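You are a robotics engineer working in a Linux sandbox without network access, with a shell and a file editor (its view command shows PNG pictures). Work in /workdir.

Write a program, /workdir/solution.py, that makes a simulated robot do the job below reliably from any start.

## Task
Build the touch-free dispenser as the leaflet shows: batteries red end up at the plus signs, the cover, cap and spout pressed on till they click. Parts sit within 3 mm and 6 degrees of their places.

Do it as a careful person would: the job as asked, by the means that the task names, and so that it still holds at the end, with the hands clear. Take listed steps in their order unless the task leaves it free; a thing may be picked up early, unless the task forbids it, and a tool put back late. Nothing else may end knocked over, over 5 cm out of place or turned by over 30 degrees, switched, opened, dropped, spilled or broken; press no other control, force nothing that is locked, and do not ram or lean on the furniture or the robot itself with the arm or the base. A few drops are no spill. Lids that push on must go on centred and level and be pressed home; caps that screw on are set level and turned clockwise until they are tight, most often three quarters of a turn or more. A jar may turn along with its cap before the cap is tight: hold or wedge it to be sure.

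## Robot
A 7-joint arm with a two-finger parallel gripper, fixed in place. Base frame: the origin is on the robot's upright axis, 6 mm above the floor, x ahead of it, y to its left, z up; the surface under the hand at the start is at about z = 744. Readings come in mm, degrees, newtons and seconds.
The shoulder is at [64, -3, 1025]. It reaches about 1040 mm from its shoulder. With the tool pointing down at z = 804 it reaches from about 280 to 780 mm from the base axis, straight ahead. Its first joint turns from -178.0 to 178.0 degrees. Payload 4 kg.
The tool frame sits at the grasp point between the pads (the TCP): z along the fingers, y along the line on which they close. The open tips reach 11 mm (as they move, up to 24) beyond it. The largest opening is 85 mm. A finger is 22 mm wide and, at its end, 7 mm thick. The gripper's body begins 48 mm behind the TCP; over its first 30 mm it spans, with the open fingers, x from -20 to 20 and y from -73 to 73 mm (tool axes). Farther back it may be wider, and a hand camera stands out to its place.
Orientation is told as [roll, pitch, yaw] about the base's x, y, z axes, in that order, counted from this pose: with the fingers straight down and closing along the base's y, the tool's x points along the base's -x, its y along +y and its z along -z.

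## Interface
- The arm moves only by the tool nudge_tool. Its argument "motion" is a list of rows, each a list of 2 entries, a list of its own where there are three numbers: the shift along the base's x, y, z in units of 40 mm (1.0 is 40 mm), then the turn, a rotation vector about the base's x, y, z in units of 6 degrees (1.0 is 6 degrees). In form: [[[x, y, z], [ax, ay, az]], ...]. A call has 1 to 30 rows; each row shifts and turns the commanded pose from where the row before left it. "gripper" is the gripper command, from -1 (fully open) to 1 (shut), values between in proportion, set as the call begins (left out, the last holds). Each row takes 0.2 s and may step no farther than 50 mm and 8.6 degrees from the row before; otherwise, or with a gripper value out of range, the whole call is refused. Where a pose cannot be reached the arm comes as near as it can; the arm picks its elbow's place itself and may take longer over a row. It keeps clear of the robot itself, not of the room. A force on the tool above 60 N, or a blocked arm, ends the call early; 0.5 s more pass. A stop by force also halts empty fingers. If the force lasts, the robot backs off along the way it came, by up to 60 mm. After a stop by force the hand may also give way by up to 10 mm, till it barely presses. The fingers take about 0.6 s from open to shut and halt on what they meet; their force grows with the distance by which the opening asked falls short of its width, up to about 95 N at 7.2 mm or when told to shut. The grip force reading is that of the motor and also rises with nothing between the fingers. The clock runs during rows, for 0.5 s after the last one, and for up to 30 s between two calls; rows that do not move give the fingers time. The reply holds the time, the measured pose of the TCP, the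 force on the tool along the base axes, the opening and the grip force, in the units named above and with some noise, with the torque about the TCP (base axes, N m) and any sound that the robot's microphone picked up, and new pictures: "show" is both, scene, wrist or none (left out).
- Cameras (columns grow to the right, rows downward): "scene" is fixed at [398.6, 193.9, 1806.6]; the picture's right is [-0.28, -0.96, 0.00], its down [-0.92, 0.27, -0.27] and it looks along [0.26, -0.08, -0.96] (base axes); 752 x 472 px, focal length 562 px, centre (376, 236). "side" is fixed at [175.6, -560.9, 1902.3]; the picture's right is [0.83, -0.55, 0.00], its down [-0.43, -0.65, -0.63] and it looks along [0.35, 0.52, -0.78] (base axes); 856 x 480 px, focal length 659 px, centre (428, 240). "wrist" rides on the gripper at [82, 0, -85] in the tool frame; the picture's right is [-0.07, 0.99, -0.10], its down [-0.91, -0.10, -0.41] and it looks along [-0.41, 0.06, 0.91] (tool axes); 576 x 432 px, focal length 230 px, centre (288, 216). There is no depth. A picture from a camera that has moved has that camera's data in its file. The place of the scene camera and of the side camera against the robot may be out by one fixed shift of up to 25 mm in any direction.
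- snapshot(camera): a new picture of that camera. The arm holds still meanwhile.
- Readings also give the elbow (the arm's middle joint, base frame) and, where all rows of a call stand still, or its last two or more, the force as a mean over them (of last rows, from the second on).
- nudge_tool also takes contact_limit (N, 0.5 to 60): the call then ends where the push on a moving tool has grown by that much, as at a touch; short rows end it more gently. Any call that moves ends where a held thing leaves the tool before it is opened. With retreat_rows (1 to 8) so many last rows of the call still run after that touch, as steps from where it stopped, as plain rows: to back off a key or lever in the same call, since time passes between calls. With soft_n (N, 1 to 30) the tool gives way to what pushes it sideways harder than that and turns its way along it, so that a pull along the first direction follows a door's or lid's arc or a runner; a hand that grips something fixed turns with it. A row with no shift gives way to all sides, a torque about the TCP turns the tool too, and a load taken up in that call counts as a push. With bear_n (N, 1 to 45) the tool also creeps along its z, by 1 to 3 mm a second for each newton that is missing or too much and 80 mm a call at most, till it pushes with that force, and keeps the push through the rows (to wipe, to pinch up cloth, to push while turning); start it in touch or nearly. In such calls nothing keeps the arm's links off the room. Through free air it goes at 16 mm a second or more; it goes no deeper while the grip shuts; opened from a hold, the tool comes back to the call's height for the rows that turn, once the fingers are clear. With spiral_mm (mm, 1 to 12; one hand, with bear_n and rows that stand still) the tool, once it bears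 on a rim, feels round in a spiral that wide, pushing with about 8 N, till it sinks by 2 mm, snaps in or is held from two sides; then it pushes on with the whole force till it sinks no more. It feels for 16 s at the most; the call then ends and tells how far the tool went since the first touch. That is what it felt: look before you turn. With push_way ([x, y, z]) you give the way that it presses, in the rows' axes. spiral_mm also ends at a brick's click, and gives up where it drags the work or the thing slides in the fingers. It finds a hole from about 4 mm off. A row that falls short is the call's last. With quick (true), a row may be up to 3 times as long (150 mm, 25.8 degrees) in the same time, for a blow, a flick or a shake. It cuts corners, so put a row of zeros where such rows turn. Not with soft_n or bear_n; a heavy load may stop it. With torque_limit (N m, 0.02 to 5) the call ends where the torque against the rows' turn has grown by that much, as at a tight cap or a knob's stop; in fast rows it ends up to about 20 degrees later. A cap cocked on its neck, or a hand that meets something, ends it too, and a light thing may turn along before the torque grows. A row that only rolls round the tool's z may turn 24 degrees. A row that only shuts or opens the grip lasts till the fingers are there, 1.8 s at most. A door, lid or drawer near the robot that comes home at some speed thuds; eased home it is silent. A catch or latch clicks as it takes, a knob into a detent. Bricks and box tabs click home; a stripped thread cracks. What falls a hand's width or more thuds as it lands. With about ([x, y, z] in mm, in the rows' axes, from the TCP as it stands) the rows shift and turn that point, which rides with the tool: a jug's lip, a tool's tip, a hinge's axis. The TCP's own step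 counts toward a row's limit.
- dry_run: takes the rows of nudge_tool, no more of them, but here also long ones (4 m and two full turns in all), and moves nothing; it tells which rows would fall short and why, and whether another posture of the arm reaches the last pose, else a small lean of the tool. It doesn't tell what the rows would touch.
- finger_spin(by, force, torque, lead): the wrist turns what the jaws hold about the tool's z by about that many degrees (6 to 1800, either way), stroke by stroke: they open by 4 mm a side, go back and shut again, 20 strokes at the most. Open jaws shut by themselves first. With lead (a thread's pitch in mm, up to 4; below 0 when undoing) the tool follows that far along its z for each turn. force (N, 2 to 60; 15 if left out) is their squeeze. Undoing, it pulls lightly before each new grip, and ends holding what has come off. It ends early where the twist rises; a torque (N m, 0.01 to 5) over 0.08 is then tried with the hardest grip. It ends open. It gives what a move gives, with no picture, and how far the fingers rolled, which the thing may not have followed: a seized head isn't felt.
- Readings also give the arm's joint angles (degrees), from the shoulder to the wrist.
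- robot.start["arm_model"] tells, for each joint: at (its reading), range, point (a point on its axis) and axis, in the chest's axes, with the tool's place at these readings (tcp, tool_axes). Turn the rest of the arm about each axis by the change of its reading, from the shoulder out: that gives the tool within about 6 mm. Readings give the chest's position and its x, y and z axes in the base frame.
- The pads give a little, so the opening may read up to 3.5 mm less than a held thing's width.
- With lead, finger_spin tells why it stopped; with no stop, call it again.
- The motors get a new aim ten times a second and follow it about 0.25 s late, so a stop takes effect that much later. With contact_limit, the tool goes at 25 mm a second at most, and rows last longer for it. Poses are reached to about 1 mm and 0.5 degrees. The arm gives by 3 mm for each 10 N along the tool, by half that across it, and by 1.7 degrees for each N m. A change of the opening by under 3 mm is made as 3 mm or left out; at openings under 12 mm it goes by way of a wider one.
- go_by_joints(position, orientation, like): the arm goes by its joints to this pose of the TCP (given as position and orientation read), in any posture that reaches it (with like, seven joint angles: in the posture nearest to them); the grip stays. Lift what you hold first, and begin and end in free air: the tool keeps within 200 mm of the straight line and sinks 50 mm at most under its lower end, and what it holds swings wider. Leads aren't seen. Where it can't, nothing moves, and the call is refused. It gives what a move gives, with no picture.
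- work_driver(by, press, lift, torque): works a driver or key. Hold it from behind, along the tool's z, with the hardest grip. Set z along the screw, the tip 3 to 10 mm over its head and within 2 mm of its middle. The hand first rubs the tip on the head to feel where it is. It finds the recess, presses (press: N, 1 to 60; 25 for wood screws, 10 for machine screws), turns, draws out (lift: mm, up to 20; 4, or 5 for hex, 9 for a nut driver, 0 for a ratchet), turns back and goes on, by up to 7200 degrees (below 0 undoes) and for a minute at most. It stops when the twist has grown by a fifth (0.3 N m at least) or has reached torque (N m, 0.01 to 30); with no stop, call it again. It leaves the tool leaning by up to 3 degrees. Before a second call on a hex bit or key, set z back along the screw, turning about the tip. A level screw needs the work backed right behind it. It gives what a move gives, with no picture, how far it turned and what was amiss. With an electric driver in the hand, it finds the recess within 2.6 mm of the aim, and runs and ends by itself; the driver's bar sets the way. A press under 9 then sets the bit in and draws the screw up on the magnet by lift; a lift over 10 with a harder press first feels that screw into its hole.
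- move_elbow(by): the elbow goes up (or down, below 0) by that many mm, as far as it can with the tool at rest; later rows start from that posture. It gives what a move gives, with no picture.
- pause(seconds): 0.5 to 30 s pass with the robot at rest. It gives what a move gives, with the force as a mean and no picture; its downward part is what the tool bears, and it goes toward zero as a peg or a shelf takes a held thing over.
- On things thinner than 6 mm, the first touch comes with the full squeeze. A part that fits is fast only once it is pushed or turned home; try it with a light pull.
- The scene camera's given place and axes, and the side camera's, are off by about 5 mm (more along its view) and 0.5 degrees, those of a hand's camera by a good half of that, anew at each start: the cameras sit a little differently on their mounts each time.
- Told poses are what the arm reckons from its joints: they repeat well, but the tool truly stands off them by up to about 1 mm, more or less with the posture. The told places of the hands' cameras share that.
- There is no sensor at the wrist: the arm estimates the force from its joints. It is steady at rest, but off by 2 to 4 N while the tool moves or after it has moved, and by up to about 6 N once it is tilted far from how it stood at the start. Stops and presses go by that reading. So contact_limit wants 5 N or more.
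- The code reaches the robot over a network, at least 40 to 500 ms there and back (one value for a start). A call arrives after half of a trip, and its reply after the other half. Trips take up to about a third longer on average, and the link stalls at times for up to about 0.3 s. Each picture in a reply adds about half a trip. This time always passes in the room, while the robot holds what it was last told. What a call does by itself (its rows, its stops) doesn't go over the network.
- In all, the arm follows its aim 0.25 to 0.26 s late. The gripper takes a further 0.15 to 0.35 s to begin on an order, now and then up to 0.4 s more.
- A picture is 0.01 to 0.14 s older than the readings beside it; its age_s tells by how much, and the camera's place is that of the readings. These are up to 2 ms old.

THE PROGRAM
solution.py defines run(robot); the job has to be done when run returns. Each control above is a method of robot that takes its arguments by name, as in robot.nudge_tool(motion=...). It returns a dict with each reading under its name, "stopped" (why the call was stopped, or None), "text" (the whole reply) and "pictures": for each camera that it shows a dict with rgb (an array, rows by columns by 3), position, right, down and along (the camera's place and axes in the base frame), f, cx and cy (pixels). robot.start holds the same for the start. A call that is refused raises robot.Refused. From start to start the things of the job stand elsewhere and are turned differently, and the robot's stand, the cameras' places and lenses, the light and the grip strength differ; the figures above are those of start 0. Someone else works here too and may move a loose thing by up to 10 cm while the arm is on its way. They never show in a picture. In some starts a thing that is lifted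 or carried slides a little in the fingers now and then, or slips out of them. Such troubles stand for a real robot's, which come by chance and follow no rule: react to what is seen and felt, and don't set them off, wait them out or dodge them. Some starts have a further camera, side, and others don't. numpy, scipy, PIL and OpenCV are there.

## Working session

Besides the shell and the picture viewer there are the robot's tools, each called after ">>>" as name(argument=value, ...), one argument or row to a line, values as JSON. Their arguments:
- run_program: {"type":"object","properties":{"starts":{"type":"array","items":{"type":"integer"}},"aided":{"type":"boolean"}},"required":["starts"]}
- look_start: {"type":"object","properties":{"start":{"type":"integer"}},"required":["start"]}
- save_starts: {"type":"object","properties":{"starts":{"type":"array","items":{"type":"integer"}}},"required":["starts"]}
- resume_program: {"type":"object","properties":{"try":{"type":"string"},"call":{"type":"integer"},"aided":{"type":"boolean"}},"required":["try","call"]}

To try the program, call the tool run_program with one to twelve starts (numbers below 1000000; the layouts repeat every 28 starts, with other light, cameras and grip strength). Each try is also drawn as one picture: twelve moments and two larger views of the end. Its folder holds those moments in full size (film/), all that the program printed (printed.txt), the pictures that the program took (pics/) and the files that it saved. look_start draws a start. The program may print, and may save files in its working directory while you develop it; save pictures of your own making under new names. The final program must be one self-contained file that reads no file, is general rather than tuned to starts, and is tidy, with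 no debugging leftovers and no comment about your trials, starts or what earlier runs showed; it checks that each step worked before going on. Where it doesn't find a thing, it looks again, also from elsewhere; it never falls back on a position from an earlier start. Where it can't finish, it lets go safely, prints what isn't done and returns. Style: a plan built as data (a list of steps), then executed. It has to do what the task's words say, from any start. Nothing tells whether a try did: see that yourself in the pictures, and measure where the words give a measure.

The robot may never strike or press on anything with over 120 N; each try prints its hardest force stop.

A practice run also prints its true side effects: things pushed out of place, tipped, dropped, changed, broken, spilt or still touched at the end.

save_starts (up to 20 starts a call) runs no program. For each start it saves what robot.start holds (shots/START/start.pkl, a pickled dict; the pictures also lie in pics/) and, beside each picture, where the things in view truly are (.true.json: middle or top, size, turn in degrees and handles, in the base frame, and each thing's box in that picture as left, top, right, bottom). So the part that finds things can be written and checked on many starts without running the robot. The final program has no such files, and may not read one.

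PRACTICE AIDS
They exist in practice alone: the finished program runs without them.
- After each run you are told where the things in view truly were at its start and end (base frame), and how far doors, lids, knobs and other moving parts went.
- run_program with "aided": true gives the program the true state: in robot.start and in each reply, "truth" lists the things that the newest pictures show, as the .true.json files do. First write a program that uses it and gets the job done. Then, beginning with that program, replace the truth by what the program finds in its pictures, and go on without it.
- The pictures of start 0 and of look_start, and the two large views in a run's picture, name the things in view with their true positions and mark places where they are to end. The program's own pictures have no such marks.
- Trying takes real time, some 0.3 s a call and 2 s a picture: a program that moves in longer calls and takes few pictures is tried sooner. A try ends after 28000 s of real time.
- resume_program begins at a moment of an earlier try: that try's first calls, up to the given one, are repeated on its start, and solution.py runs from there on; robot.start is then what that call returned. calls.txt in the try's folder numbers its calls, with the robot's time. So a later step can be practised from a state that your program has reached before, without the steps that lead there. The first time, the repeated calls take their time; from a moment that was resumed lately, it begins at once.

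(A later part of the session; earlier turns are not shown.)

```bash
cd /workdir && cat src/40_arm.py src/45_grips.py
```

```text
# ------------------------------------------------------------------- the arm

def hand_pose(point, yaw):
    """The hand at a point with its fingers straight down."""
    return upright(*point, yaw) @ DOWN


def lean_of(tool):
    """The rotation vector that tips an upright hand into this pose's direction."""
    axis = np.cross((0, 0, -1), tool[:3, 2])
    return unit(axis) * angle_between((0, 0, -1), tool[:3, 2])


class Arm:
    """Moves the hand, keeping track of the commanded pose and the latest readings."""

    STILL, TOUCH = [[0, 0, 0], [0, 0, 0]], 7.0

    def __init__(self, robot):
        self.robot, self.mount, self.clicks = robot, np.eye(4), 0
        model = robot.start["arm_model"]
        joints = np.array(model["point"])
        self.shoulder = np.array(robot.start["chest position"]) + np.r_[joints[0, :2], joints[1, 2]]
        self.hand_length = norm(joints[5] - model["tcp"])
        self.upper_arm, self.forearm = norm(joints[3] - joints[1]), norm(joints[5] - joints[3])
        self.read(robot.start)
        self.aim, self.opening = self.pose, FULLY_OPEN
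        self.camera = moved(inverse(self.pose), robot.start["pictures"]["wrist"]["position"])
        scene = View(robot.start["pictures"]["scene"])
        self.facing = self.outward(scene.on_level(scene.centre, ROUGH_FLOOR))

    def read(self, reply):
        self.reply, self.gap = reply, reply["finger_gap"]
        self.force = np.array(reply.get("mean force", reply["wrist_force"]))
        self.pose = shift(*reply["position"])
        self.pose[:3, :3] = Rotation.from_euler("xyz", reply["orientation"], degrees=True).as_matrix() @ DOWN[:3, :3]
        self.clicks += any(word in str(reply.get("heard")) for word in ("snap", "click"))

    def outward(self, point):
        return unit((point - self.shoulder) * (1, 1, 0))

    def easy_yaw(self, point):
        """The hand's yaw with the wrist in the middle of its range."""
        return heading(self.outward(point)) + 180

    def twist(self, tools):
        """How far the hand is turned from its easy yaw. Like the next three, it also takes a stack of poses."""
        side, along = tools[..., :3, 0], tools[..., :3, 2]
        levelled = side + side[..., 2:] / (1.0001 - along[..., 2:]) * (along + (0, 0, -1))
        return wrap(heading(levelled) - heading(self.outward(tools[..., :3, 3])))

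    def wrist(self, tools):
        return tools[..., :3, 3] - self.hand_length * tools[..., :3, 2] - self.shoulder

    def spare_reach(self, tools):
        return self.upper_arm + self.forearm - norm(self.wrist(tools))

    def wrist_angles(self, tools):
        """The forearm's roll, the wrist's bend and the hand's roll, with the elbow up."""
        wrist, along = self.wrist(tools), tools[..., :3, 2]
        span, out = norm(wrist), unit(wrist * (1, 1, 0))
        slope = np.arcsin(wrist[..., 2] / span) - np.arccos(
            np.clip((self.forearm ** 2 + span ** 2 - self.upper_arm ** 2) / (2 * self.forearm * span), -1, 1))
        forearm = out * np.cos(slope)[..., None] + np.sin(slope)[..., None] * (0, 0, 1)
        hinge, twist = unit(np.cross(along, forearm)), self.twist(tools)
        roll = np.degrees(np.arctan2(-dot(hinge, tools[..., :3, 0]), dot(hinge, tools[..., :3, 1])))
        return angle_between(hinge, np.cross(out, (0, 0, 1))), angle_between(forearm, along), twist + wrap(roll - twist)

    def strain(self, tools):
        """A cost for each pose that grows as the arm nears its limits, and is infinite beyond them."""
        swivel, bend, roll = self.wrist_angles(tools)
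        spare, winding = self.spare_reach(tools), np.maximum(np.abs(roll), np.abs(self.twist(tools)))
        lean = angle_between(tools[..., :3, 2], (0, 0, -1))
        cost = (lean / 25) ** 2 + lean / 60 + 3 * ramp(spare, 40, 0) ** 2 + ramp(winding, 100, 175) ** 2
        cost = cost + ramp(bend, 45, 20) + ramp(bend, 100, 112)
        return np.where((spare > 5) & (bend > 20) & (bend < 112) & (swivel < 100) & (winding < 172) & (lean < 73),
                        cost, np.inf)

    def within_reach(self, tool, pivot=None, spare=15.0):
        """The pose, leant about the pivot just enough for the arm to reach it."""
        pivot = tool[:3, 3] if pivot is None else pivot
        lean = about(pivot, turn(*np.cross(self.outward(pivot), (0, 0, 0.25))))
        for _ in range(240):
            if self.spare_reach(tool) >= spare and self.wrist_angles(tool)[1] < 113:
                break
            tool = lean @ tool
        return tool

    def unwind(self, height):
        """Takes up the plain posture, elbow up and wrist untwisted, over the middle of the bench."""
        point = np.r_[(self.shoulder + 500 * self.facing)[:2], height]
        self.read(self.robot.go_by_joints(position=point.tolist(), orientation=[0, 0, float(wrap(self.easy_yaw(point)))],
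                                          like=[float(heading(self.facing)), 25, 0, 70, 0, 85, 0]))
        self.aim = self.pose

    def follow(self, poses, still=0, **options):
        """Goes through the poses, one a row; tells whether it got to the last."""
        rows = [[((end - start)[:3, 3] / 40).tolist(), (rotation_between(start, end) / 6).tolist()]
                for start, end in zip([self.aim] + poses, poses)] + [self.STILL] * still
        show = options.pop("show", "none")
        for first in range(0, len(rows), 30):
            self.read(self.robot.nudge_tool(motion=rows[first:first + 30], **options,
                                            show=show if first + 30 >= len(rows) else "none"))
            if self.reply["stopped"] or "out of reach" in self.reply["text"] or "bear_n" in options:
                self.aim = self.pose
                return False
        self.aim = poses[-1] if poses else self.aim
        return True

    def line(self, goal, pace=10.0, **options):
        """Goes straight to a pose, at pace mm a row."""
        travel, rotation = (goal - self.aim)[:3, 3], rotation_between(self.aim, goal)
        count = int(max(norm(travel) / pace, norm(rotation) / 4)) + 1
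        return self.follow([nudged(self.aim, np.r_[travel, rotation] * row / count)
                            for row in range(1, count + 1)], **options)

    def travel(self, goal, height, **options):
        """Rises to a height, swings over without winding the wrist past its ends, and sinks to the goal."""
        def coordinates(tool, z, twist):
            offset = tool[:3, 3] - self.shoulder
            return np.r_[norm(offset[:2]), heading(offset), z, twist, lean_of(tool)[:2]]

        def pose_at(radius, bearing, z, twist, lean_x, lean_y):
            point = np.r_[self.shoulder[:2] + radius * turn(z=bearing)[:2, 0], z]
            spare = min(15.0, *(self.spare_reach(end) + norm(point - end[:3, 3]) / 10 for end in (self.aim, goal)))
            return self.within_reach(nudged(hand_pose(point, bearing + 180 + twist), (0, 0, 0, lean_x, lean_y, 0)),
                                     spare=spare - 0.01)

        joint = self.reply["joint angles"][6]
        twists = joint + wrap(self.twist(self.aim) - joint), self.twist(goal)
        corners = np.array([coordinates(self.aim, self.aim[2, 3], twists[0]),
                            coordinates(self.aim, max(height, self.aim[2, 3]), twists[0]),
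                            coordinates(goal, max(height, goal[2, 3]), twists[1]),
                            coordinates(goal, goal[2, 3], twists[1])])
        poses = []
        for start, end in zip(corners, corners[1:]):
            rows = norm((end - start) / (36, 3, 34, 9, 4, 4))
            count = int(rows + 1.5 * np.sqrt(rows) + 0.9)
            poses += [pose_at(*start + (end - start) * (1 - np.cos(np.pi * row / count)) / 2)
                      for row in range(1, count + 1)]
        return self.follow(self.eased(poses[:-1] + [goal]), **options)

    def eased(self, poses):
        """The same way, with rows put in wherever one would be too long."""
        way = [self.aim]
        for pose in poses:
            start, step = way[-1], np.r_[(pose - way[-1])[:3, 3], rotation_between(way[-1], pose)]
            count = int(max(norm(step[:3]) / 45, norm(step[3:]) / 8.4)) + 1
            way += [nudged(start, step * row / count) for row in range(1, count + 1)]
        return way[1:]

    def trim(self, point, error):
        """Shifts a point of the hand by a hair. The wrist does it, as its steps are finer than the shoulder's."""
        wrist = self.wrist(self.aim) + self.shoulder
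        rotation = np.degrees(np.cross(point - wrist, error)) / norm(point - wrist) ** 2
        self.line(about(wrist, turn(*rotation)) @ self.aim, still=1)

    def sink(self, height, pace=3.0):
        """Goes straight down till the TCP is at a height or the hand touches something."""
        self.line(shift(z=height - self.pose[2, 3]) @ self.aim, pace, contact_limit=self.TOUCH)

    def bear_down(self, force, done):
        """Pushes down harder and harder, up to a force or till done(), and eases off again."""
        start, rest = self.aim, self.force * (1, 1, 0)
        while not done() and self.force[2] < force and start[2, 3] - self.aim[2, 3] < 90:
            sideways = (self.force - rest)[:2]
            give = 0.2 * unit(sideways) * np.clip(norm(sideways) - 1.5, 0, 5)
            if not self.line(shift(*give, -3.0) @ self.aim, pace=1.6):
                break
            note('  push', self.pose[:3, 3], self.force, self.clicks)  #dev
        self.line(placed(self.aim, self.pose[:3, 3]), pace=5)

    def set_gap(self, gap):
        gap = float(np.clip(gap, 0, FULLY_OPEN))
        if gap != self.opening:
            self.opening = gap
            self.follow([], still=1, gripper=1 - 2 * gap / FULLY_OPEN)

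    def look(self):
        """A wrist picture, taken once the hand has come to rest."""
        self.follow([], still=1, show="wrist")
        self.aim = self.pose
        return View(self.reply["pictures"]["wrist"], self.mount, [Body(gripper_shape(round(self.gap)), self.pose, 1.0)])

    def fixed_views(self):
        for camera in ("scene", "side"):
            if camera in self.robot.start["pictures"]:
                yield View(self.robot.snapshot(camera=camera)["pictures"][camera])


# ----------------------------------------------------------- choosing a grip

# Arrays with one entry for each grip: the tool's pose in the part's frame, the width between the pads,
# the cost, and the hand's poses at the places where that grip has been tried so far.
Grips = namedtuple("Grips", "poses widths costs stops")
PICK_PLAY, RELEASE_PLAY, LIFT = 10.0, 7.0, 26.0


@functools.cache
def grips_of(kind, scale):
    """The ways to hold a kind of part: tool poses in its frame, and a cost for how slight each hold is."""
    grips = []
    for solid, yaw in kind.holds:
        frame = upright(*solid.centre * scale, yaw)
        across, width, height = solid.half[[1, 0, 2] if yaw == 90 else [0, 1, 2]] * scale
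        flat = across - solid.radius * scale
        face = np.array([(x, 0, z) for x in np.linspace(-flat, flat, int(flat) | 1)
                         for z in np.linspace(-height, height, int(height * 1.5) + 2)])
        surface = moved(inverse(frame), kind.shape.edges[:, :3] * scale)
        surface = np.unique(np.c_[surface[:, 0].round(), np.abs(surface[:, 1]) > width + 0.5, surface[:, 2].round()], axis=0)
        deepest = np.where(surface[:, 1] > 0, 0.9, -40)
        anchors = np.array([(8 * x, 0, z) for x in range(-int(flat / 11), int(flat / 11) + 1)
                            for z in np.linspace(3 - height, height - 3, int(height / 7) + 2)])
        pad_points = np.array([(x, 0, tip_reach(2 * width) - depth) for x in (0, -5, 5) for depth in (3, 4, 5, 7, 11)])
        for flip, tilt in itertools.product((0, 180), range(-180, 180, 6)):
            attitude = turn(y=tilt) @ turn(z=flip) @ DOWN
            origins = (anchors @ attitude[:3, :3])[:, None] - pad_points
            origins = origins.reshape(-1, 1, 3)
            touch, whole = (points @ attitude[:3, :3] - origins - (0, 0, tip_reach(2 * width)) for points in (face, surface))
            on_pad = (np.abs(touch[..., 0]) < 11) & (touch[..., 2] < 0.01) & (touch[..., 2] > -36)
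            centres = (touch * on_pad[..., None]).sum(1) / on_pad.sum(1)[:, None]
            spreads = np.sqrt((norm(touch - centres[:, None]) ** 2 * on_pad).sum(1) / on_pad.sum(1))
            depths = np.where(on_pad, -touch[..., 2], 0).max(1)
            off_axis = norm(moved(frame @ attitude, centres + origins[:, 0] + (0, 0, tip_reach(2 * width)))[:, :2])
            costs = (4 / spreads) ** 2 + (9 / depths) ** 2 + (centres[:, 0] / 10) ** 2 + off_axis / 12
            free = ~((np.abs(whole[..., 0]) < np.where(whole[..., 2] < -40, 30, 12)) & (whole[..., 2] < deepest)).any(1)
            grips += [(frame @ attitude @ shift(*origin[0]), 2 * width, cost, np.zeros((0, 4, 4)))
                      for origin, cost in zip(origins[free], costs[free]) if cost < 9]
    return Grips(*map(np.array, zip(*grips)))


@functools.cache
def hand_points(width, play):
    """Points on the hand as it opens round a width, with the extra berth that each one wants."""
    gripper, tip = gripper_shape(round(width + play)), tip_reach(round(width + play))
    points = np.vstack([gripper.edges[:, :3], WRIST.edges[:, :3]])
    berths = 4 * ramp(tip - points[:, 2], 30, 120)
    cells = np.c_[np.rint(points / (3.5 + 3 * berths.round())[:, None]), berths.round()]
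    kept = np.flatnonzero(np.minimum(gripper.distance(points), WRIST.distance(points)) > -0.5)
    kept = kept[np.argsort(-norm(points[kept] + (0, 0, 150)))]
    kept = kept[np.unique(cells[kept], axis=0, return_index=True)[1]]
    kept = kept[np.argsort(-points[kept, 2], kind="stable")]
    return points[kept] + (0, 0, tip_reach(width - 3) - tip), berths[kept]


class Room:
    """The free space above the other bodies round a body, for a hand that comes from above."""

    CELL, HALF, AMPLE = 0.5, 200.0, 5.0

    def __init__(self, body, floor, others):
        self.corner, self.floor = middle_of(body)[:2] - self.HALF, floor
        blocks = [moved(other.pose, solid.corners * other.scale) for other in others for solid in other.shape.solids]
        self.known = cv2.convexHull(np.vstack(blocks + [corners_of(body)])[:, :2].astype(np.float32))[:, 0]
        free = np.ones((int(2 * self.HALF / self.CELL),) * 2, np.uint8)
        tops, layers = [np.inf], [np.full_like(free, 255)]
        for block in sorted(blocks, key=lambda block: -block[:, 2].max()):
            cells = np.rint(((block[:, :2] - self.corner) / self.CELL - 0.5) * 8).astype(np.int32)
            cv2.fillConvexPoly(free, cv2.convexHull(cells), 0, shift=3)
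            tops.append(block[:, 2].max())
            layers.append(cv2.convertScaleAbs(cv2.distanceTransform(free, cv2.DIST_L2, 3).clip(0, 50), alpha=5))
        self.tops, self.layers = np.array(tops[::-1]), np.array(layers[::-1])

    def clearance(self, points, berths=0.0):
        """How far each point stays, sideways, from whatever stands as high as it."""
        cells = np.clip((points[..., :2] - self.corner) / self.CELL, 0, self.layers.shape[1] - 1).astype(int)
        heights = points[..., 2] - berths - 0.8
        gaps = self.layers[np.searchsorted(self.tops, heights), cells[..., 1], cells[..., 0]] * (self.CELL / 5)
        return np.where(heights > self.floor, gaps - berths, 0.0)

    def trespass(self, points):
        """How far the low points stray from the known bodies, to where other things may stand."""
        sides = unit(np.roll(self.known, -1, 0) - self.known)[:, ::-1] * (1, -1)
        beyond = (points[..., :2] @ sides.T - dot(sides, self.known)).max(-1) - 40
        return np.clip(np.minimum(beyond, self.floor + 140 - points[..., 2]), 0, None)

    def crowding(self, tools, width, play):
        """A cost for each hand pose that grows as it nears something, and is infinite if it touches."""
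        points, berths = hand_points(width, play)
        costs, alive = np.full(len(tools), np.inf), np.arange(len(tools))
        for some in (slice(0, 40, 8), slice(0, None, 11), slice(None)):
            spots = points[some] @ tools[alive, :3, :3].transpose(0, 2, 1) + tools[alive, None, :3, 3]
            gaps = self.clearance(spots, berths[some]).min(1)
            alive, spots, gaps = alive[gaps > 1.4], spots[gaps > 1.4], gaps[gaps > 1.4]
        sunk = self.clearance(spots[:, :60:3] - (0, 0, 1.5)).min(1)
        costs[alive] = (2 * ramp(gaps, self.AMPLE, 1) ** 2 + 0.7 * (sunk < 1)
                        + (self.trespass(spots[:, ::11]).max(1) / 25) ** 2)
        return costs


def fitting(arm, grips, turns, body, room, lift, play):
    """Those grips that the hand can take on a resting body, each in the best of the turns that look alike."""
    least, best = np.full(len(grips.costs), np.inf), grips.poses.copy()
    for number in range(turns):
        tools = body.pose @ turn(z=360 * number / turns) @ grips.poses
        costs = np.full(len(tools), np.inf)
        some = tools[:, 2, 2] < -0.25
        costs[some] = np.maximum(arm.strain(tools[some]), arm.strain(shift(z=lift) @ tools[some]))
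        costs[costs >= least] = np.inf
        for width in np.unique(grips.widths):
            some = np.isfinite(costs) & (grips.widths == width)
            costs[some] += np.concatenate([room.crowding(batch, width, play)
                                           for batch in np.array_split(tools[some], some.sum() // 500 + 1)])
        better = costs < least
        least[better], best[better] = costs[better], tools[better]
    grips = grips._replace(costs=grips.costs + least, stops=np.concatenate([grips.stops, best[:, None]], 1))
    return Grips(*(field[np.isfinite(least)] for field in grips))


def with_slants(grips):
    """The grips, and the same with the pads meeting the part at a slant."""
    slanted = [grips._replace(poses=grips.poses @ about((0, 0, 16), turn(x=slant)), costs=grips.costs + abs(slant) / 2)
               for slant in range(-12, 13, 4)]
    return Grips(*map(np.concatenate, zip(*slanted)))
```

```bash
cd /workdir && cat src/50_bench.py
```

```text
# ------------------------------------------------ what is known of the bench

class Trouble(Exception):
    """Something did not go as it should."""


class Part:
    """A part with its last seen body and, once it is fitted, its step."""

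    def __init__(self, kind, body):
        self.kind, self.body, self.lost, self.step = kind, body, True, None


def overlaps(body, others):
    return any(other.shape.distance(moved(inverse(other.pose), middle_of(body)) / other.scale) < 3 for other in others)


class Bench:
    """Finds the base, the tray and the parts, and keeps track of them, in the hand too."""

    SURE, DOUBTFUL = 0.66, 0.5

    def __init__(self, arm):
        self.arm, self.floor, self.parts = arm, ROUGH_FLOOR, []
        self.base = self.tray = self.peg = self.held = self.grip = None

    @property
    def scale(self):
        return self.base.scale

    def seat(self, step):
        """The body of a step's part when it is home."""
        return Body(step.kind.shape, self.base.pose @ placed(step.seat, step.seat[:3, 3] * self.scale), self.scale)

    def carried(self):
        return self.held.body._replace(pose=self.arm.pose @ inverse(self.grip))

    def loose(self):
        return [part for part in self.parts if not (part.step or part.lost or part is self.held)]

    def bodies(self, *but):
        """The base, the tray, its rim, and the parts that rest in known places."""
        return ([self.base, self.tray, self.tray._replace(shape=TRAY_RIM)]
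                + [self.seat(part.step) for part in self.parts if part.step and part not in but]
                + [part.body for part in self.loose() if part not in but])

    def ceiling(self):
        """A height that is clear of everything."""
        return max(self.floor + 105, *(corners_of(body)[:, 2].max() for body in self.bodies())) + 20

    def hang(self, tool):
        """How far below the TCP the fingers and what they hold reach."""
        if not self.held:
            return 30.0
        return max(30.0, tool[2, 3] - corners_of(self.held.body._replace(pose=tool @ inverse(self.grip)))[:, 2].min())

    def go(self, tool):
        """Takes the hand, and what it holds, over everything to a pose."""
        if not self.arm.travel(tool, self.ceiling() + max(self.hang(tool), self.hang(self.arm.pose))):
            raise Trouble("the arm was stopped on its way")

    def look(self):
        view = self.arm.look()
        if self.held:
            self.sight_held(view)
            view.riders.append(self.carried())
        return view

    def look_at(self, point, distance, twist=0.0, tilt=0.0):
        """Brings the camera over a point, with the fingers clear, and takes a picture."""
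        arm = self.arm
        tool = hand_pose(point, arm.easy_yaw(point) + twist)
        tool = about(point, turn(*np.cross(arm.outward(point), (0, 0, tilt)))) @ tool
        for further in range(0, 200, 10):
            pose = arm.within_reach(tool @ shift(*-arm.camera - (distance + further) * turn(y=-12)[:3, 2]), point)
            if pose[2, 3] > self.ceiling() + self.hang(pose) - 10:
                break
        self.go(pose)
        return self.look()

    def look_round(self, point):
        """Pictures of a place on the bench from three sides."""
        point = np.r_[point[:2], self.floor + 30]
        return [self.look_at(point, distance, twist) for distance, twist in ((250, -70), (310, 0), (250, 70))]

    def wide_views(self):
        """Pictures of the whole bench: those at hand first, then new ones from other places."""
        arm = self.arm
        yield from arm.fixed_views()
        for bearing in (0, 35, -35):
            point = arm.shoulder + moved(turn(z=bearing), arm.facing) * 480
            arm.travel(hand_pose(np.r_[point[:2], self.floor + 380], arm.easy_yaw(point)), self.floor + 300)
            yield arm.look()
            yield from arm.fixed_views()

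    def rough_place(self, shape, scales):
        """A large thing's rough place, from the fixed cameras or else from the hand's."""
        for view in self.wide_views():
            middle = view.on_level(view.centre, self.floor)
            best = find([Body(shape, upright(*middle), scale) for scale in scales], [view], 480, 360,
                        (10, 10, 0.1, 0.1, 0.1, 5, 0.03), cell=3.0, number=3)[0]
            if best.merit > self.SURE:
                return best.body
        raise Trouble("the base or the tray is nowhere to be seen")

    def survey(self):
        """Finds everything, and tells which battery wells bear a plus sign."""
        self.base = self.rough_place(BASE, (0.95, 1.0, 1.05))
        self.tray = self.rough_place(TRAY, (self.scale,))
        self.parts = [Part(kind, self.tray) for kind in KINDS.values()
                      for _ in range(len(WELLS) if kind.shape is BATTERY else 1)]
        self.arm.unwind(self.floor + 340)
        views = self.measure_base()
        patch = np.array(list(itertools.product(range(-5, 6), range(-3, 4), [0])))
        signs = [moved(self.base.pose, (patch + (x, SIGN_Y, DECK)) * self.scale) for x in WELLS]
        reds = [np.median([likeness(view.colours(view.pixels(sign)), "red").mean() for view in views]) for sign in signs]
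        note('signs', reds)  #dev
        self.search()
        return [red > 0.14 for red in reds]

    def measure_base(self):
        """Measures the base, the kit's size, the bench's height and the camera's seat; gives the pictures."""
        views = [self.look_at(middle_of(self.base), 310)]
        self.base = find([self.base._replace(scale=self.scale * factor) for factor in (0.96, 1, 1.04)], views, 150, 90,
                         (10, 10, 0.1, 0.1, 0.1, 5, 0.04), cell=1.5, number=2)[0].body
        deck = moved(self.base.pose, (0, -10, DECK))
        views += [self.look_at(deck, 200, twist, tilt) for twist, tilt in ((-90, 0), (0, 32), (90, 0), (0, -10))]
        base, mount = fit_mount([find([self.base], [view], 30, 4, (6, 6, 10, 0.1, 0.1, 2), number=2)[0].body
                                 for view in views], views)
        for view in views:
            view.mount = mount
        note('calib', mount[:3, 3], base.pose[:3, 3], base.scale, [support(base, [view]) for view in views], true_floor())  #dev
        if min(support(base, [view]) for view in views) < self.SURE:
            raise Trouble("the base could not be measured")
        self.arm.mount, self.floor = mount, base.pose[2, 3]
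        self.base = self.levelled(base)
        return views

    def levelled(self, body):
        return body._replace(pose=upright(*body.pose[:2, 3], self.floor, heading(body.pose[:, 0])))

    def sight_base(self, view):
        """The base as one close picture shows it, or None if it is not where it was."""
        base = fit_pose(self.base, [view], (2, 2, 0.7, 0.15, 0.15, 1), self.bodies()[1:])
        if support(base, [view], self.bodies()[1:]) < 0.7: note('LOW base', support(base, [view], self.bodies()[1:]))  #dev
        if support(base, [view], self.bodies()[1:]) < 0.58:
            return None
        self.base = self.levelled(base)
        return base

    def find_base(self):
        """Finds the base again, from one side after another."""
        last = self.base
        for distance, twist in ((310, 0), (330, -70), (330, 70), (430, 0)):
            view = self.look_at(middle_of(last), distance, twist)
            for sighting in find([last], [view], 170, 360, (10, 10, 0.1, 0.1, 0.1, 5), cell=2.0, number=3):
                self.base = self.levelled(sighting.body)
                if self.sight_base(view):
                    return
            self.base = last
        raise Trouble("the base is nowhere to be seen")

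    def search(self):
        """Finds the tray again and the lost parts: upright on the tray, or else wherever they have got to."""
        views = self.look_round(middle_of(self.tray))
        guess = self.levelled(self.tray)._replace(scale=self.scale)
        self.tray = find([guess], views, 130, 360, (10, 10, 0.1, 0.1, 0.1, 5), cell=2.0, number=4)[0].body
        self.check(views)
        for part in self.parts:
            if part.lost:
                self.seek(part, views, middle_of(self.tray), 170, [TRAY_FLOOR], part.kind.stances)
        for part in self.parts:
            for place in (part.body, self.base, self.tray):
                if part.lost:
                    self.seek(part, self.look_round(middle_of(place)), middle_of(place), 230,
                              [0, TRAY_FLOOR, DECK], part.kind.stances + part.kind.falls)

    def seek(self, part, views, point, radius, levels, attitudes):
        """Seeks a part round a point, resting on one of the levels in one of the attitudes."""
        others, sightings = self.bodies(part), []
        for level, attitude in itertools.product(levels, attitudes):
            sweep = part.kind.sweep(attitude)
            guess = resting(part.kind.shape, self.scale, np.r_[point[:2], self.floor + level * self.scale], attitude)
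            sightings += find([guess], views, radius, sweep, (4, 4, 1, 2, 2, 8 if sweep else 0.01), others, number=8)
        sightings = [sighting for sighting in sightings if not overlaps(sighting.body, others[:1] + others[3:])]
        best = max(sightings, key=lambda sighting: sighting.merit, default=Sighting(0, None))
        note('seek', part.kind.name, best.merit, truth_error(part.kind, best.body))  #dev
        if best.merit > self.SURE:
            self.record(part, best.body)

    def record(self, part, body):
        """Notes where a part rests. An upright spout also tells where on the tray its peg is."""
        part.body, part.lost = body, False
        if body.shape is SPOUT and body.pose[2, 2] > 0.98 and body.pose[2, 3] < self.floor + 10:
            self.peg = moved(inverse(self.tray.pose), moved(body.pose, (0, 0, PEG / 2)) - (0, 0, PEG / 2))

    def check(self, views):
        """Marks as lost each loose part that should show well in the pictures but does not; tells if any."""
        loose = self.loose()
        for part in loose:
            others, corners = self.bodies(part), corners_of(part.body)
            good = [view for view in views
                    if view.shows(corners, others).mean() > 0.7 and norm(corners - view.eye).min() > 110]
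            if good:
                body = fit_pose(part.body, good, (1, 1, 0.5, 0.5, 0.5, 1), others, (2.5, 1.5))
                part.lost = merit(body, good, others) < 0.45
                if merit(body, good, others) < 0.6: note('LOW', part.kind.name, merit(body, good, others), truth_error(part.kind, part.body)); keep(good[-1], body)  #dev
        return any(part.lost for part in loose)

    def sight_loose(self, part, view):
        """Measures a loose part anew; tells whether it is still there."""
        others = self.bodies(part)
        body = fit_pose(part.body, [view], (2, 2, 0.2, 0.3, 0.3, 3 if part.kind.sweep(part.body.pose) else 0.01), others)
        note(' look', merit(body, [view], others), middle_of(body) - middle_of(part.body), truth_error(part.kind, body))  #dev
        part.lost = merit(body, [view], others) < self.DOUBTFUL
        if not part.lost:
            self.record(part, body)
        return not part.lost

    def sight_held(self, view):
        """Measures how the held part sits in the fingers, where it may have slid."""
        pads, guess = self.arm.pose @ shift(z=15), self.carried()
        body = fit_pose(guess, [view], (0.4, 0.3, 0.3, 0.4, 0.5, 0.4), reaches=(2, 1.5), frame=pads)
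        sightings = [Sighting(support(body, [view]) + 0.1, body)]
        for x, z, roll in itertools.product((0, -4, 4), (0, -4, 4, 9), (0, -7, 7, -16, 16)):
            if sightings[0].merit < 0.95:
                body = fit_pose(adjusted(guess, (x, 0, z, 0, roll, 0), pads), [view], (2, 0.3, 2, 1, 4, 1),
                                reaches=(6, 3, 1.5), frame=pads)
                sightings.append(Sighting(support(body, [view]) - norm(middle_of(body) - middle_of(guess)) / 150, body))
        found, body = max(sightings, key=lambda sighting: sighting.merit)
        change = inverse(pads) @ body.pose @ inverse(guess.pose) @ pads  #dev
        note(' held' if body is sightings[0].body else ' SLID', sightings[0].merit - .1, found, change[:3, 3], rotation_between(np.eye(4), change), truth_error(self.held.kind, body), self.arm.gap)  #dev
        keep(view, body)  #dev
        if found > self.DOUBTFUL:
            self.grip = inverse(body.pose) @ self.arm.pose

    def sight_seated(self, part, step, views):
        """How far a part stands proud of its seat in the pictures, or None if it does not show there."""
        seat, others = self.seat(step), self.bodies(part)
        bodies = [fit_pose(adjusted(seat, (0, 0, z, 0, 0, 0)), views, (0.5, 0.5, 4, 1, 1, 1), others)
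                  for z in np.arange(0, step.stroke, 5)]
        body = max(bodies, key=lambda body: merit(body, views, others) - abs((body.pose - seat.pose)[2, 3]) / 100)
        keep(views[-1], body)  #dev
        note(' seated', merit(body, views, others), (inverse(seat.pose) @ body.pose)[:3, 3], truth_error(part.kind, seat))  #dev
        return (body.pose - seat.pose)[2, 3] if merit(body, views, others) > self.DOUBTFUL else None

    def free_spot(self):
        """The roomiest place on the bare bench near the tray and in easy reach."""
        arm, cell, count = self.arm, 2.0, 301
        between = (middle_of(self.base) + middle_of(self.tray)) / 2
        centre = np.r_[(between - 120 * arm.outward(between))[:2], self.floor]
        points = level_grid(centre, cell, count)
        apart = np.min([body.shape.distance(moved(inverse(body.pose), points) / body.scale)
                        for body in self.bodies()], 0)
        bare = np.zeros((count, count), bool)
        for twist in (-50, 50):
            bare |= bare_surface(self.look_at(centre, 340, twist), points, (apart > 20) & (apart < 70))
        room = cv2.distanceTransform(np.pad(bare & (apart > 0), 1).astype(np.uint8), cv2.DIST_L2, 3)[1:-1, 1:-1] * cell
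        ease = np.minimum(room, 100) - apart / 10 - np.abs(norm((points - arm.shoulder)[..., :2]) - 480) / 10
        best = np.unravel_index(ease.argmax(), ease.shape)
        note('spot', points[best], room[best], apart[best])  #dev
        if room[best] < 55:
            raise Trouble("there is no room to put anything down")
        return points[best]
```

```bash
cd /workdir && cat src/60_build.py dev/hooks.py
```

```text
# ------------------------------------------------------------------ building

Move = namedtuple("Move", "cost grip width pick target")


def cheapest(grips):
    """The best of the grips, as a move from its first stop to its last."""
    if not len(grips.costs):
        return Move(np.inf, None, None, None, None)
    grip, width, cost, stops = (field[grips.costs.argmin()] for field in grips)
    return Move(cost, grip, width, stops[0], stops[-1] @ inverse(grip))


def backed_off(tool, body, width, distance):
    """A hand drawn back along its fingers till their tips are so far short of a body."""
    return tool @ shift(z=moved(inverse(tool), corners_of(body))[:, 2].min() - tip_reach(width) - distance)


class Builder:
    """Carries out the steps."""

    FIRM, HARDEST = 32.0, 52.0

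    def __init__(self, bench):
        self.arm, self.bench = bench.arm, bench
        self.held_gap = None

    def fitting(self, part, grips, body, lift=LIFT, play=PICK_PLAY, without=()):
        room = Room(body, self.bench.floor, self.bench.bodies(part, *without))
        return fitting(self.arm, grips, part.kind.turns, body, room, lift, play)

    def grips_now(self, part, slanted=False, without=()):
        """The grips that the hand can take on a part as it is, or the one that it has."""
        if self.bench.held:
            return Grips(*(np.array([field]) for field in (self.bench.grip, self.held_gap, 0.0, [self.arm.pose])))
        grips = grips_of(part.kind, self.bench.scale)
        slanted = slanted and part.kind.turns == 2
        return self.fitting(part, with_slants(grips) if slanted else grips, part.body, without=without)

    def stages(self, part, attitude):
        """A part put down on a free spot, or an upright spout on its peg, turned every way."""
        bench, yaws = self.bench, range(0, max(part.kind.sweep(attitude), 1), 30)
        if part.kind.shape is SPOUT and attitude[2, 2] > 0.9 and bench.peg is not None:
            return [Body(SPOUT, upright(*moved(bench.tray.pose, bench.peg), yaw), bench.scale) for yaw in yaws]
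        spot = bench.free_spot()
        return [resting(part.kind.shape, bench.scale, spot, turn(z=yaw) @ attitude) for yaw in yaws]

    def next_move(self, part, step):
        """Which part to move next and how, and whether that takes it home.

        If no good grip serves both where a part is and at its seat, it is put down to be gripped anew.
        If it is hemmed in, a neighbour is put aside first.
        """
        seat, lift = self.bench.seat(step), step.stroke + 12
        direct = cheapest(self.fitting(part, self.grips_now(part), seat, lift, RELEASE_PLAY))
        last = self.fitting(part, grips_of(part.kind, self.bench.scale), seat, lift, RELEASE_PLAY)
        if direct.cost < cheapest(last).cost + 5:
            return part, direct, True
        first = self.grips_now(part, slanted=True)
        options = [(direct.cost, part, direct)]
        for stage in self.stages(part, seat.pose) if len(first.costs) else []:
            move = cheapest(self.fitting(part, first, stage))
            options.append((move.cost + cheapest(self.fitting(part, last, stage)).cost, part, move))
        other = self.in_the_way(part) if cheapest(first).cost > 8 else None
        if other:
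            move = self.way_aside(other, other.body.pose)
            options.append((move.cost + cheapest(last).cost + 6, other, move))
        cost, mover, move = min(options, key=lambda option: option[0])
        if not np.isfinite(cost):
            raise Trouble(f"the {part.kind.name} cannot be gripped")
        return mover, move, move is direct

    def in_the_way(self, part):
        """The loose neighbour that hinders gripping a part most and can itself be gripped, if any."""
        neighbours = {other for other in self.bench.loose() if other is not part and other.kind.shape is not SPOUT
                      and norm(middle_of(other.body) - middle_of(part.body)) < 160}
        alone, worst, most = cheapest(self.grips_now(part, without=neighbours)).cost, None, 0.5
        for other in neighbours if np.isfinite(alone) else ():
            hindrance = cheapest(self.grips_now(part, without=neighbours - {other})).cost - alone
            hindrance = min(hindrance, 20) - cheapest(self.grips_now(other)).cost / 10
            if hindrance > most:
                worst, most = other, hindrance
        return worst

    def way_aside(self, part, attitude):
        stages = self.stages(part, attitude)
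        grips = self.grips_now(part)
        return min((cheapest(self.fitting(part, grips, stage)) for stage in stages), key=lambda move: move.cost)

    def approach(self, part, move, wary):
        """Comes down to a part in two stages, looking each time; gives the pose for gripping it."""
        arm, bench = self.arm, self.bench
        grip = inverse(part.body.pose) @ move.pick
        near = backed_off(move.pick, part.body, move.width, 18)
        arm.set_gap(FULLY_OPEN)
        bench.go(arm.within_reach(shift(z=max(bench.ceiling() + 22 - near[2, 3], 0)) @ near, spare=5))
        view = bench.look()
        if not bench.sight_loose(part, view) or wary and bench.check([view]):
            raise Trouble("something is not where it was")
        arm.set_gap(move.width + PICK_PLAY)
        arm.line(arm.within_reach(backed_off(part.body.pose @ grip, part.body, move.width, 18), spare=5), pace=15)
        if not bench.sight_loose(part, bench.look()):
            raise Trouble(f"the {part.kind.name} is not where it was")
        return part.body.pose @ grip

    def pick(self, part, move, wary, firmness):
        arm, bench = self.arm, self.bench
        tool = self.approach(part, move, wary)
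        arm.line(tool, pace=5, contact_limit=arm.TOUCH)
        note(' down', (arm.pose - tool)[:3, 3], bool(arm.reply['stopped']))  #dev
        if arm.pose[2, 3] - tool[2, 3] > 2:
            part.lost = True
            raise Trouble(f"the fingers met something beside the {part.kind.name}")
        miss = (inverse(tool) @ arm.pose)[:3, 3] * (1, 0, 1)
        arm.set_gap(move.width - 4.5)
        note(' grip', arm.gap - move.width, arm.reply['gripper_force'], arm.force)  #dev
        if arm.reply["gripper_force"] < firmness:
            arm.set_gap(move.width - 7.7)
            note(' grip', arm.gap - move.width, arm.reply['gripper_force'], arm.force)  #dev
        bench.held, bench.grip, self.held_gap = part, move.grip @ shift(*miss), move.width
        self.feel_held()
        arm.line(shift(z=LIFT) @ arm.aim, pace=6)
        self.feel_held()

    def feel_held(self):
        """Makes sure that something still keeps the fingers apart."""
        bench, part = self.bench, self.bench.held
        if self.arm.gap < self.held_gap - 3.3:
            part.lost, bench.held = True, None
            raise Trouble(f"the {part.kind.name} is not in the fingers")
        part.body = bench.carried()

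    def carry(self, pose):
        """Carries the held part over everything to a pose, and takes a picture there."""
        bench, grip = self.bench, self.bench.grip
        bench.go(pose @ grip)
        self.feel_held()
        view = bench.look()
        if norm((bench.grip - grip)[:3, 3]) > 2 or norm(rotation_between(grip, bench.grip)) > 2.5:
            raise Trouble(f"the {bench.held.kind.name} has slid in the fingers")
        return view

    def release(self):
        arm, bench, part = self.arm, self.bench, self.bench.held
        part.body, bench.held = bench.carried(), None
        arm.set_gap(self.held_gap + RELEASE_PLAY)
        arm.line(arm.within_reach(backed_off(arm.aim, part.body, self.held_gap, 15), spare=4))

    def put_down(self, target):
        arm, bench = self.arm, self.bench
        self.carry(shift(z=25) @ target)
        if bench.held.kind.shape is SPOUT and target[2, 2] > 0.9 and bench.peg is not None:
            self.enter(placed(target, moved(bench.tray.pose, bench.peg)), PEG * bench.scale)
        else:
            arm.line(shift(z=14) @ target @ bench.grip)
            arm.sink((target @ bench.grip)[2, 3] - 2)
        self.release()

    def proud(self, home):
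        """How far the held part is above a pose."""
        return (self.arm.pose - home @ self.bench.grip)[2, 3]

    def line_up(self, home, stroke):
        """Brings the held part's foot just over the mouth of its seat."""
        arm, bench = self.arm, self.bench
        corners = corners_of(bench.held.body._replace(pose=home))
        foot = moved(inverse(home), np.r_[home[:2, 3], corners[:, 2].min()])
        arm.line(shift(z=stroke + 2.5) @ home @ bench.grip, pace=5, still=1)
        for _ in range(4):
            point = moved(bench.carried().pose, foot)
            error = (moved(home, foot) - point) * (1, 1, 0)
            note(' align', error[:2], rotation_between(bench.carried().pose, home))  #dev
            if norm(error) < 0.3:
                break
            arm.trim(point, 0.8 * error)

    def enter(self, home, stroke):
        """Lowers the held part gently into or onto its seat, feeling for the mouth if it meets the rim."""
        arm = self.arm
        self.line_up(home, stroke)
        arm.sink(arm.pose[2, 3] - self.proud(home) - 3.5)
        note(' in', self.proud(home), 'of', stroke, bool(arm.reply['stopped']), arm.force, arm.clicks)  #dev
        self.feel_held()
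        if self.proud(home) > max(stroke - 5, 3.5):
            arm.follow([], still=2, bear_n=10, spiral_mm=3, push_way=[0, 0, -1])
            note(' SPIRAL', self.proud(home), arm.reply['stopped'], arm.force, (arm.pose - home @ self.bench.grip)[:2, 3])  #dev
        if self.proud(home) > stroke - 2.5:
            arm.line(shift(z=10) @ arm.aim, pace=5)
            raise Trouble(f"the {self.bench.held.kind.name} does not go in")

    def insert(self, step, target):
        """Takes the held part home and lets go of it."""
        arm, bench = self.arm, self.bench
        seat, stroke, clicks = inverse(bench.base.pose) @ target, step.stroke * bench.scale, arm.clicks
        base = bench.sight_base(self.carry(shift(z=stroke + 12) @ target))
        if base is None:
            bench.find_base()
            raise Trouble("the base is not where it was")
        home = base.pose @ seat
        self.enter(home, stroke)
        if step.clicks and arm.clicks == clicks:
            arm.bear_down(self.HARDEST, lambda: arm.clicks > clicks or self.proud(home) < -2.5)
        elif self.proud(home) > 1.5 and not step.clicks:
            arm.bear_down(self.FIRM, lambda: self.proud(home) < 0.5)
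        self.release()

    def press(self, part, step):
        """Presses on a part in its seat with the fingertips."""
        arm, bench, seat = self.arm, self.bench, self.bench.seat(step)
        gap, top = part.kind.mouth * bench.scale, corners_of(seat)[:, 2].max()
        tools = [arm.within_reach(hand_pose(np.r_[seat.pose[:2, 3], top + 25 + tip_reach(gap)], yaw),
                                  np.r_[seat.pose[:2, 3], top + 25]) for yaw in range(0, 360, 15)]
        tools = shift(z=-21) @ np.array(tools)
        room = Room(seat, bench.floor, bench.bodies(part))
        tool = tools[(arm.strain(tools) + room.crowding(tools, gap + 3, 0)).argmin()]
        clicks = arm.clicks
        arm.set_gap(gap)
        bench.go(arm.within_reach(shift(z=step.stroke + 5) @ tool, spare=5))
        arm.line(shift(z=-8) @ tool, pace=3, contact_limit=arm.TOUCH)
        note(' PRESS', arm.pose[2, 3] - tool[2, 3] + 4)  #dev
        arm.bear_down(self.HARDEST, lambda: arm.clicks > clicks or arm.pose[2, 3] < tool[2, 3] - 9)
        arm.line(shift(z=18) @ arm.aim)

    def confirm(self, part, step, clicked):
        """Makes sure that a part is home, pressing on it if need be."""
        bench = self.bench
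        for pressed in (False, True):
            proud = bench.sight_seated(part, step, [bench.look()])
            if proud is None or proud > 2:
                point = middle_of(bench.seat(step))
                proud = bench.sight_seated(part, step, [bench.look_at(point, 220, twist) for twist in (-80, 0, 80)])
            if proud is None:
                break
            if proud < 2 and (clicked or pressed or not step.clicks):
                part.step = step
                return
            if not pressed:
                self.press(part, step)
        part.lost = True
        raise Trouble(f"the {part.kind.name} is not in its place")

    def choose(self, step):
        """The loose part that suits a step best."""
        seat = self.bench.seat(step)
        loose = [part for part in self.bench.loose() if part.kind is step.kind]
        if not loose:
            raise Trouble(f"no {step.kind.name} is to be found")
        return max(loose, key=lambda part: part.body.pose[:3, 2] @ seat.pose[:3, 2])

    def attempt(self, step):
        """Moves one part once; tells whether the step is done."""
        arm, bench = self.arm, self.bench
        astray = any(part.lost for part in bench.parts) and not bench.held
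        if astray:
            arm.travel(arm.within_reach(placed(arm.aim, np.r_[arm.aim[:2, 3], bench.ceiling() + 30])), 0)
            arm.set_gap(FULLY_OPEN)
            bench.search()
        part, move, home = self.next_move(bench.held or self.choose(step), step)
        note('==', step.name, part.kind.name, move.cost, home, 'lean', angle_between(move.pick[:3, 2], (0, 0, -1)), 'w', move.width, 't', self.arm.reply['t'])  #dev
        if not bench.held:
            self.pick(part, move, wary=not astray, firmness=42 if step.clicks else 28)
        if not home:
            self.put_down(move.target)
            return False
        clicks = arm.clicks
        self.insert(step, move.target)
        self.confirm(part, step, arm.clicks > clicks)
        return True

    def let_go(self):
        """Puts down whatever is held, as it hangs."""
        bench = self.bench
        if bench.held:
            move = self.way_aside(bench.held, bench.carried().pose)
            self.put_down(move.target)
        return True

    def withdraw(self):
        """Takes the hand up and back, clear of everything."""
        arm, bench = self.arm, self.bench
        point = np.r_[(arm.shoulder + 400 * arm.facing)[:2], bench.floor + 340]
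        return arm.travel(hand_pose(point, arm.easy_yaw(point)), bench.floor + 260)


def persist(robot, name, action, tries):
    """Repeats an action till it gives a result; None if it never does."""
    for _ in range(tries):
        try:
            result = action()
        except (Trouble, robot.Refused) as trouble:
            print(f"{name}: {trouble}")
            note('TROUBLE', trouble)  #dev
            continue
        if result:
            return result
    return None


def run(robot):
    bench = Bench(Arm(robot))
    builder = Builder(bench)
    plus_signs = persist(robot, "survey", bench.survey, 3)
    plan = plan_for(plus_signs or [True] * len(WELLS))
    while plus_signs and plan and persist(robot, plan[0].name, lambda: builder.attempt(plan[0]), 9):
        plan.pop(0)
    persist(robot, "letting go", builder.let_go, 3)
    persist(robot, "withdrawing", builder.withdraw, 2)
    print("Not done: " + ", ".join(step.name for step in plan) if plan else "The dispenser is built.")


import pickle as _pickle, time as _time, traceback as _tb
_LOG, _KEPT, _NOTES, _TRUTH = [], [], [], []
def _fmt(x):
    if isinstance(x, (float, np.floating)): return f'{x:.2f}'
    if isinstance(x, (np.ndarray, list, tuple)): return '[' + ' '.join(_fmt(v) for v in x) + ']'
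    return str(x)
def note(*a): _NOTES.append(f'{len(_LOG) - 1}:' + ' '.join(map(_fmt, a)))
def keep(view, body):
    _KEPT.append((len(_LOG) - 1, [n for n, k in KINDS.items() if k.shape is body.shape], body.pose, body.scale, view.mount))
def truth_error(kind, body):
    if body is None: return ''
    T = [t for t in _TRUTH if {'pump cartridge': 'pump'}.get(t['name'], t['name'].split()[-1]) == kind.name and 'bottle' not in t['name']]
    if not T: return ''
    t = min(T, key=lambda t: norm(t['centre'] - middle_of(body)))
    return 'T' + str((t['centre'] - middle_of(body)).round(1).tolist()).replace(' ', '') + (f" y{wrap(t['yaw'] - heading(body.pose[:, 0]), 360 / kind.turns):.0f}" if kind.turns < ROUND else '') + f" t{t['tilt']}"
def true_floor(): return [t['foot_top_z'][0] for t in _TRUTH if t['name'] == 'dispenser base']
class _Spy:
    def __init__(self, robot): self._r = robot; self.start = robot.start; self.Refused = robot.Refused; _LOG.append(self._slim(robot.start))
    def _slim(self, r):
        r = dict(r)
        r['pictures'] = {c: {**p, 'rgb': cv2.imencode('.png', np.asarray(p['rgb']))[1]} for c, p in (r.get('pictures') or {}).items()}
        return r
    def __getattr__(self, name):
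        f = getattr(self._r, name)
        def call(**k):
            r = f(**k); _LOG.append({**self._slim(r), 'call': (name, k)})
            if r.get('truth'): _TRUTH[:] = r['truth']
            extra = [l for l in r['text'].split('\n') if l.split(':')[0] not in r and l.strip() and 'png' not in l]
            for key in r:
                if 'sound' in key or 'heard' in key: extra.append(f'{key}={r[key]}')
            if extra: note('   >>', ' | '.join(extra)[:200])
            return r
        return call
_run = run
def run(robot):
    try: _run(_Spy(robot))
    except Exception: note(_tb.format_exc()); print(_tb.format_exc()[-500:])
    finally:
        note('cpu', _time.process_time())
        open('notes.txt', 'w').write('\n'.join(_NOTES) + '\n'); _pickle.dump(_LOG, open('log.pkl', 'wb')); _pickle.dump(_KEPT, open('kept.pkl', 'wb'))
```

```bash
cd /workdir && cat dev/ed.py dev/lib2.py dev/sm.py dev/st.py dev/kv.py dev/b3.py; echo ------; cat dev/c11.py; echo -----; cat dev/c12.py; ls runs | tail -30; df -h /workdir | tail -1
```

```text
import glob
def sub(p,a,b,c=1):
    p=glob.glob(f'/workdir/src/{p}*')[0] if '/' not in p else p
    s=open(p).read(); assert a in s,(p,a); open(p,'w').write(s.replace(a,b,c))
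def between(p,a,b,new):
    p=glob.glob(f'/workdir/src/{p}*')[0] if '/' not in p else p
    s=open(p).read(); i=s.index(a); j=len(s) if b is None else s.index(b,i); open(p,'w').write(s[:i]+new+s[j:])
from lib import *
def note(*a): pass
def keep(*a): pass
def truth_error(*a): return ''
def rundir(n,s=None): return glob.glob(f'/workdir/runs/{int(n):03d}_start{"*" if s is None else s}')[0]
def loadlog(n,s=None):
    L=pickle.load(open(rundir(n,s)+'/log.pkl','rb'))
    for d in L:
        for p in (d.get('pictures') or {}).values():
            if np.ndim(p['rgb'])<3: p['rgb']=cv2.imdecode(p['rgb'],1)
    return L
def wview(d,mount=np.eye(4)): return View(d['pictures']['wrist'],mount,[Body(gripper_shape(round(d['finger_gap'])),tool_of(d),1.)])
def wviews(n,s=None,mount=np.eye(4)): return [wview(d,mount) for d in loadlog(n,s) if 'wrist' in (d.get('pictures') or {})]
import sys,glob,re
n=int(sys.argv[1])
for d in sorted(glob.glob(f'/workdir/runs/{n:03d}_start*'),key=lambda d:int(d.split('start')[1])):
    s=d.split('start')[1]
    if sys.argv[2:] and s not in sys.argv[2:]: continue
    try: L=open(d+'/notes.txt').read().split('\n')
    except OSError: print(s,'no notes'); continue
    val=lambda k,j:[float(l.split()[j]) for l in L if re.match(r'\d+: ?'+k+' ',l)] or [9]
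    print(f"--{s}: min seek {min(val('seek',2))} look {min(val('look',2))} held {min(val('held',2))} seated {min(val('seated',2))} snaps {sum('snap' in l for l in L)} calls {L[-2].split(':')[0]}", open(d+'/printed.txt').read().strip().split('\n')[-1][:80])
    cur=''
    for l in L:
        if ':==' in l: cur=l.split()[1][:4]
        if re.search('TROUBLE|SLID|SPIRAL|PRESS|LOW|Error|>>',l) and 'heard=snap' not in l and 'has slid' not in l and 'to be found' not in l and 'cannot be gr' not in l: print('   ',cur,l[:150])
import sys,glob,re
n,name=int(sys.argv[1]),sys.argv[2]
for s in sys.argv[3:]:
    on=False; print('--',s); o=''
    for l in open(glob.glob(f'/workdir/runs/{n:03d}_start{s}')[0]+'/notes.txt'):
        l=l.rstrip()
        if ':==' in l: on=l.split('== ')[1].startswith(name)
        if not on or re.search(' look | down | grip ',l): continue
        if ' push ' in l:
            v=[float(x) for x in re.findall(r'-?\d+\.\d+',l)]
            if not o: p0=v[:3]
            o+=' (%.1f %.1f %.1f|%.0f %.0f %.0f)'%(v[0]-p0[0],v[1]-p0[1],v[2]-p0[2],*v[3:6]); continue
        if o: print('  push',o); o=''
        if ' align ' in l: print(l.split(' [')[1],end=' '); continue
        print(l[:125])
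from lib2 import *
# usage: kv.py run start:call,call,wCALL,kind ...
n=int(sys.argv[1]); ims=[]; big=False
for a in sys.argv[2:]:
    s,sel=a.split(':'); sel=sel.split(','); L=loadlog(n,s); K=pickle.load(open(rundir(n,s)+'/kept.pkl','rb'))
    for i,name,pose,k,m in K:
        if str(i) in sel or name[0] in sel:
            im=draw(wview(L[i],m),[Body(KINDS[name[0]].shape,pose,k)],size=380,crop=8,gamma=.7); cv2.putText(im,f'{s}:{i}',(5,20),0,.6,(0,255,255),2); ims.append(im)
    for x in sel:
        if x[0]=='w':
            big=True; im=np.ascontiguousarray(list(L[int(x[1:])]['pictures'].values())[0]['rgb'][...,::-1]); im=(255*(im/255)**.75).astype(np.uint8); cv2.putText(im,f'{s}:{x}',(5,20),0,.6,(0,255,255),2); ims.append(im)
mont(ims,min(len(ims),3 if big else 4),'v/kv.png')
from b1 import *
def fake(s):
    arm,b,tray,parts=world(s); be=Bench(arm); be.base,be.tray,be.floor=b,tray[0],b.pose[2,3]
    be.parts=[Part(k,bd) for k,bd in parts]
    for p in be.parts: p.lost=False
    def spot():
        c=(middle_of(be.base)+middle_of(be.tray))/2; P=level_grid(np.r_[(c-120*arm.outward(c))[:2],be.floor],5,61).reshape(-1,3)
        ap=np.min([x.shape.distance(moved(inverse(x.pose),P)/x.scale) for x in be.bodies()],0)
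        return P[(np.minimum(ap,90)-ap/10-abs(norm((P-arm.shoulder)[:,:2])-480)/10).argmax()]
    be.free_spot=spot
    return Builder(be)
if __name__=='__main__':
  for s in map(int,sys.argv[1:]):
    B=fake(s); be=B.bench; o=f'{s}:'; t0=time.process_time()
    for step in plan_for([1,0,1,0]):
        o+=' '+step.name[:3]
        try:
            part=B.choose(step)
            for _ in range(4):
                mv,m,home=B.next_move(part,step); o+='' if mv is part else f'({mv.kind.name})'; sk=np.degrees(np.arcsin(abs(m.pick[2,1])))
                o+=f' {m.cost:.0f}/{angle_between(m.pick[:3,2],(0,0,-1)):.0f}'+(f's{sk:.0f}' if sk>1 else '')
                if home: break
                o+='>'; mv.body=mv.body._replace(pose=m.target)
        except Trouble as e: o+=' XXX'
        part.step=step
    print(o.replace(' bat',''),f'{time.process_time()-t0:.0f}s',flush=True)
------
from lib2 import *
import re
rng=np.random.default_rng(0); part=int(sys.argv[1])
for n,s in [(n,s) for n,S in ((13,(0,15)),(16,(1,2,5,8,13,15,21,23))) for s in S][part::2]:
    L=loadlog(n,s); K=pickle.load(open(rundir(n,s)+'/kept.pkl','rb')); N=open(rundir(n,s)+'/notes.txt').read().split('\n')
    first=[l for a,l in zip(N,N[1:]) if ' grip ' in a and re.match(r'\d+: (held|SLID)',l)]
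    for l in first:
        i=int(l.split(':')[0]); _,name,pose,k,m=[x for x in K if x[0]==i][0]; name=name[0]
        t,r=[np.array(x.split(),float) for x in re.findall(r' \[(.*?)\]',l)[:2]]; tool=tool_of(L[i]); pads=tool@shift(z=15)
        guess=Body(KINDS[name].shape,pads@inverse(shift(*t)@turn(*r))@inverse(pads)@pose,k); v=[wview(L[i],m)]
        a,b=find_held(guess,tool,L[i]['finger_gap'],v)
        sl=rng.uniform(2,8); g2=guess._replace(pose=shift(z=sl)@guess.pose); c,d=find_held(g2,tool,L[i]['finger_gap'],v)
        err=lambda x:norm(corners_of(x.body)-corners_of(guess)).max()
        print(n,s,i,name+'v'*int(pose[2,2]<0),*np.round([a.merit,b.merit,err(a),err(b),sl,c.merit,d.merit,err(d)],2),flush=True)
-----
import numpy as np
R=[l.split() for f in ('v/o1.txt','v/o2.txt') for l in open(f)]
for k in sorted({r[3] for r in R}):
    A=np.array([r[4:] for r in R if r[3]==k],float)
    print(k,len(A),'firm',np.percentile(A[:,0],[0,50]).round(2),'err',np.percentile(A[:,2],[50,100]).round(1),'gain',np.sort(A[:,1]-A[:,0])[-3:].round(2),'| slid gain',np.sort(A[:,6]-A[:,5])[[0,1,len(A)//2]].round(2),'err',np.sort(A[:,7])[[len(A)//2,-2,-1]])
for r in R:
    a=np.array(r[4:],float)
    if a[1]-a[0]>.1 or a[7]>2.5: print(*r)
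003_start0
004_start0
005_start0
006_start0
007_start0
009_start0
010_start0
011_start1
011_start12
011_start14
011_start2
011_start3
011_start4
011_start5
011_start8
012_start0
013_start0
013_start1
013_start13
013_start15
014_start1
015_start15
016_start1
016_start13
016_start15
016_start2
016_start21
016_start23
016_start5
016_start8
/dev/vda        252G  2.8G   79G   4% /
```

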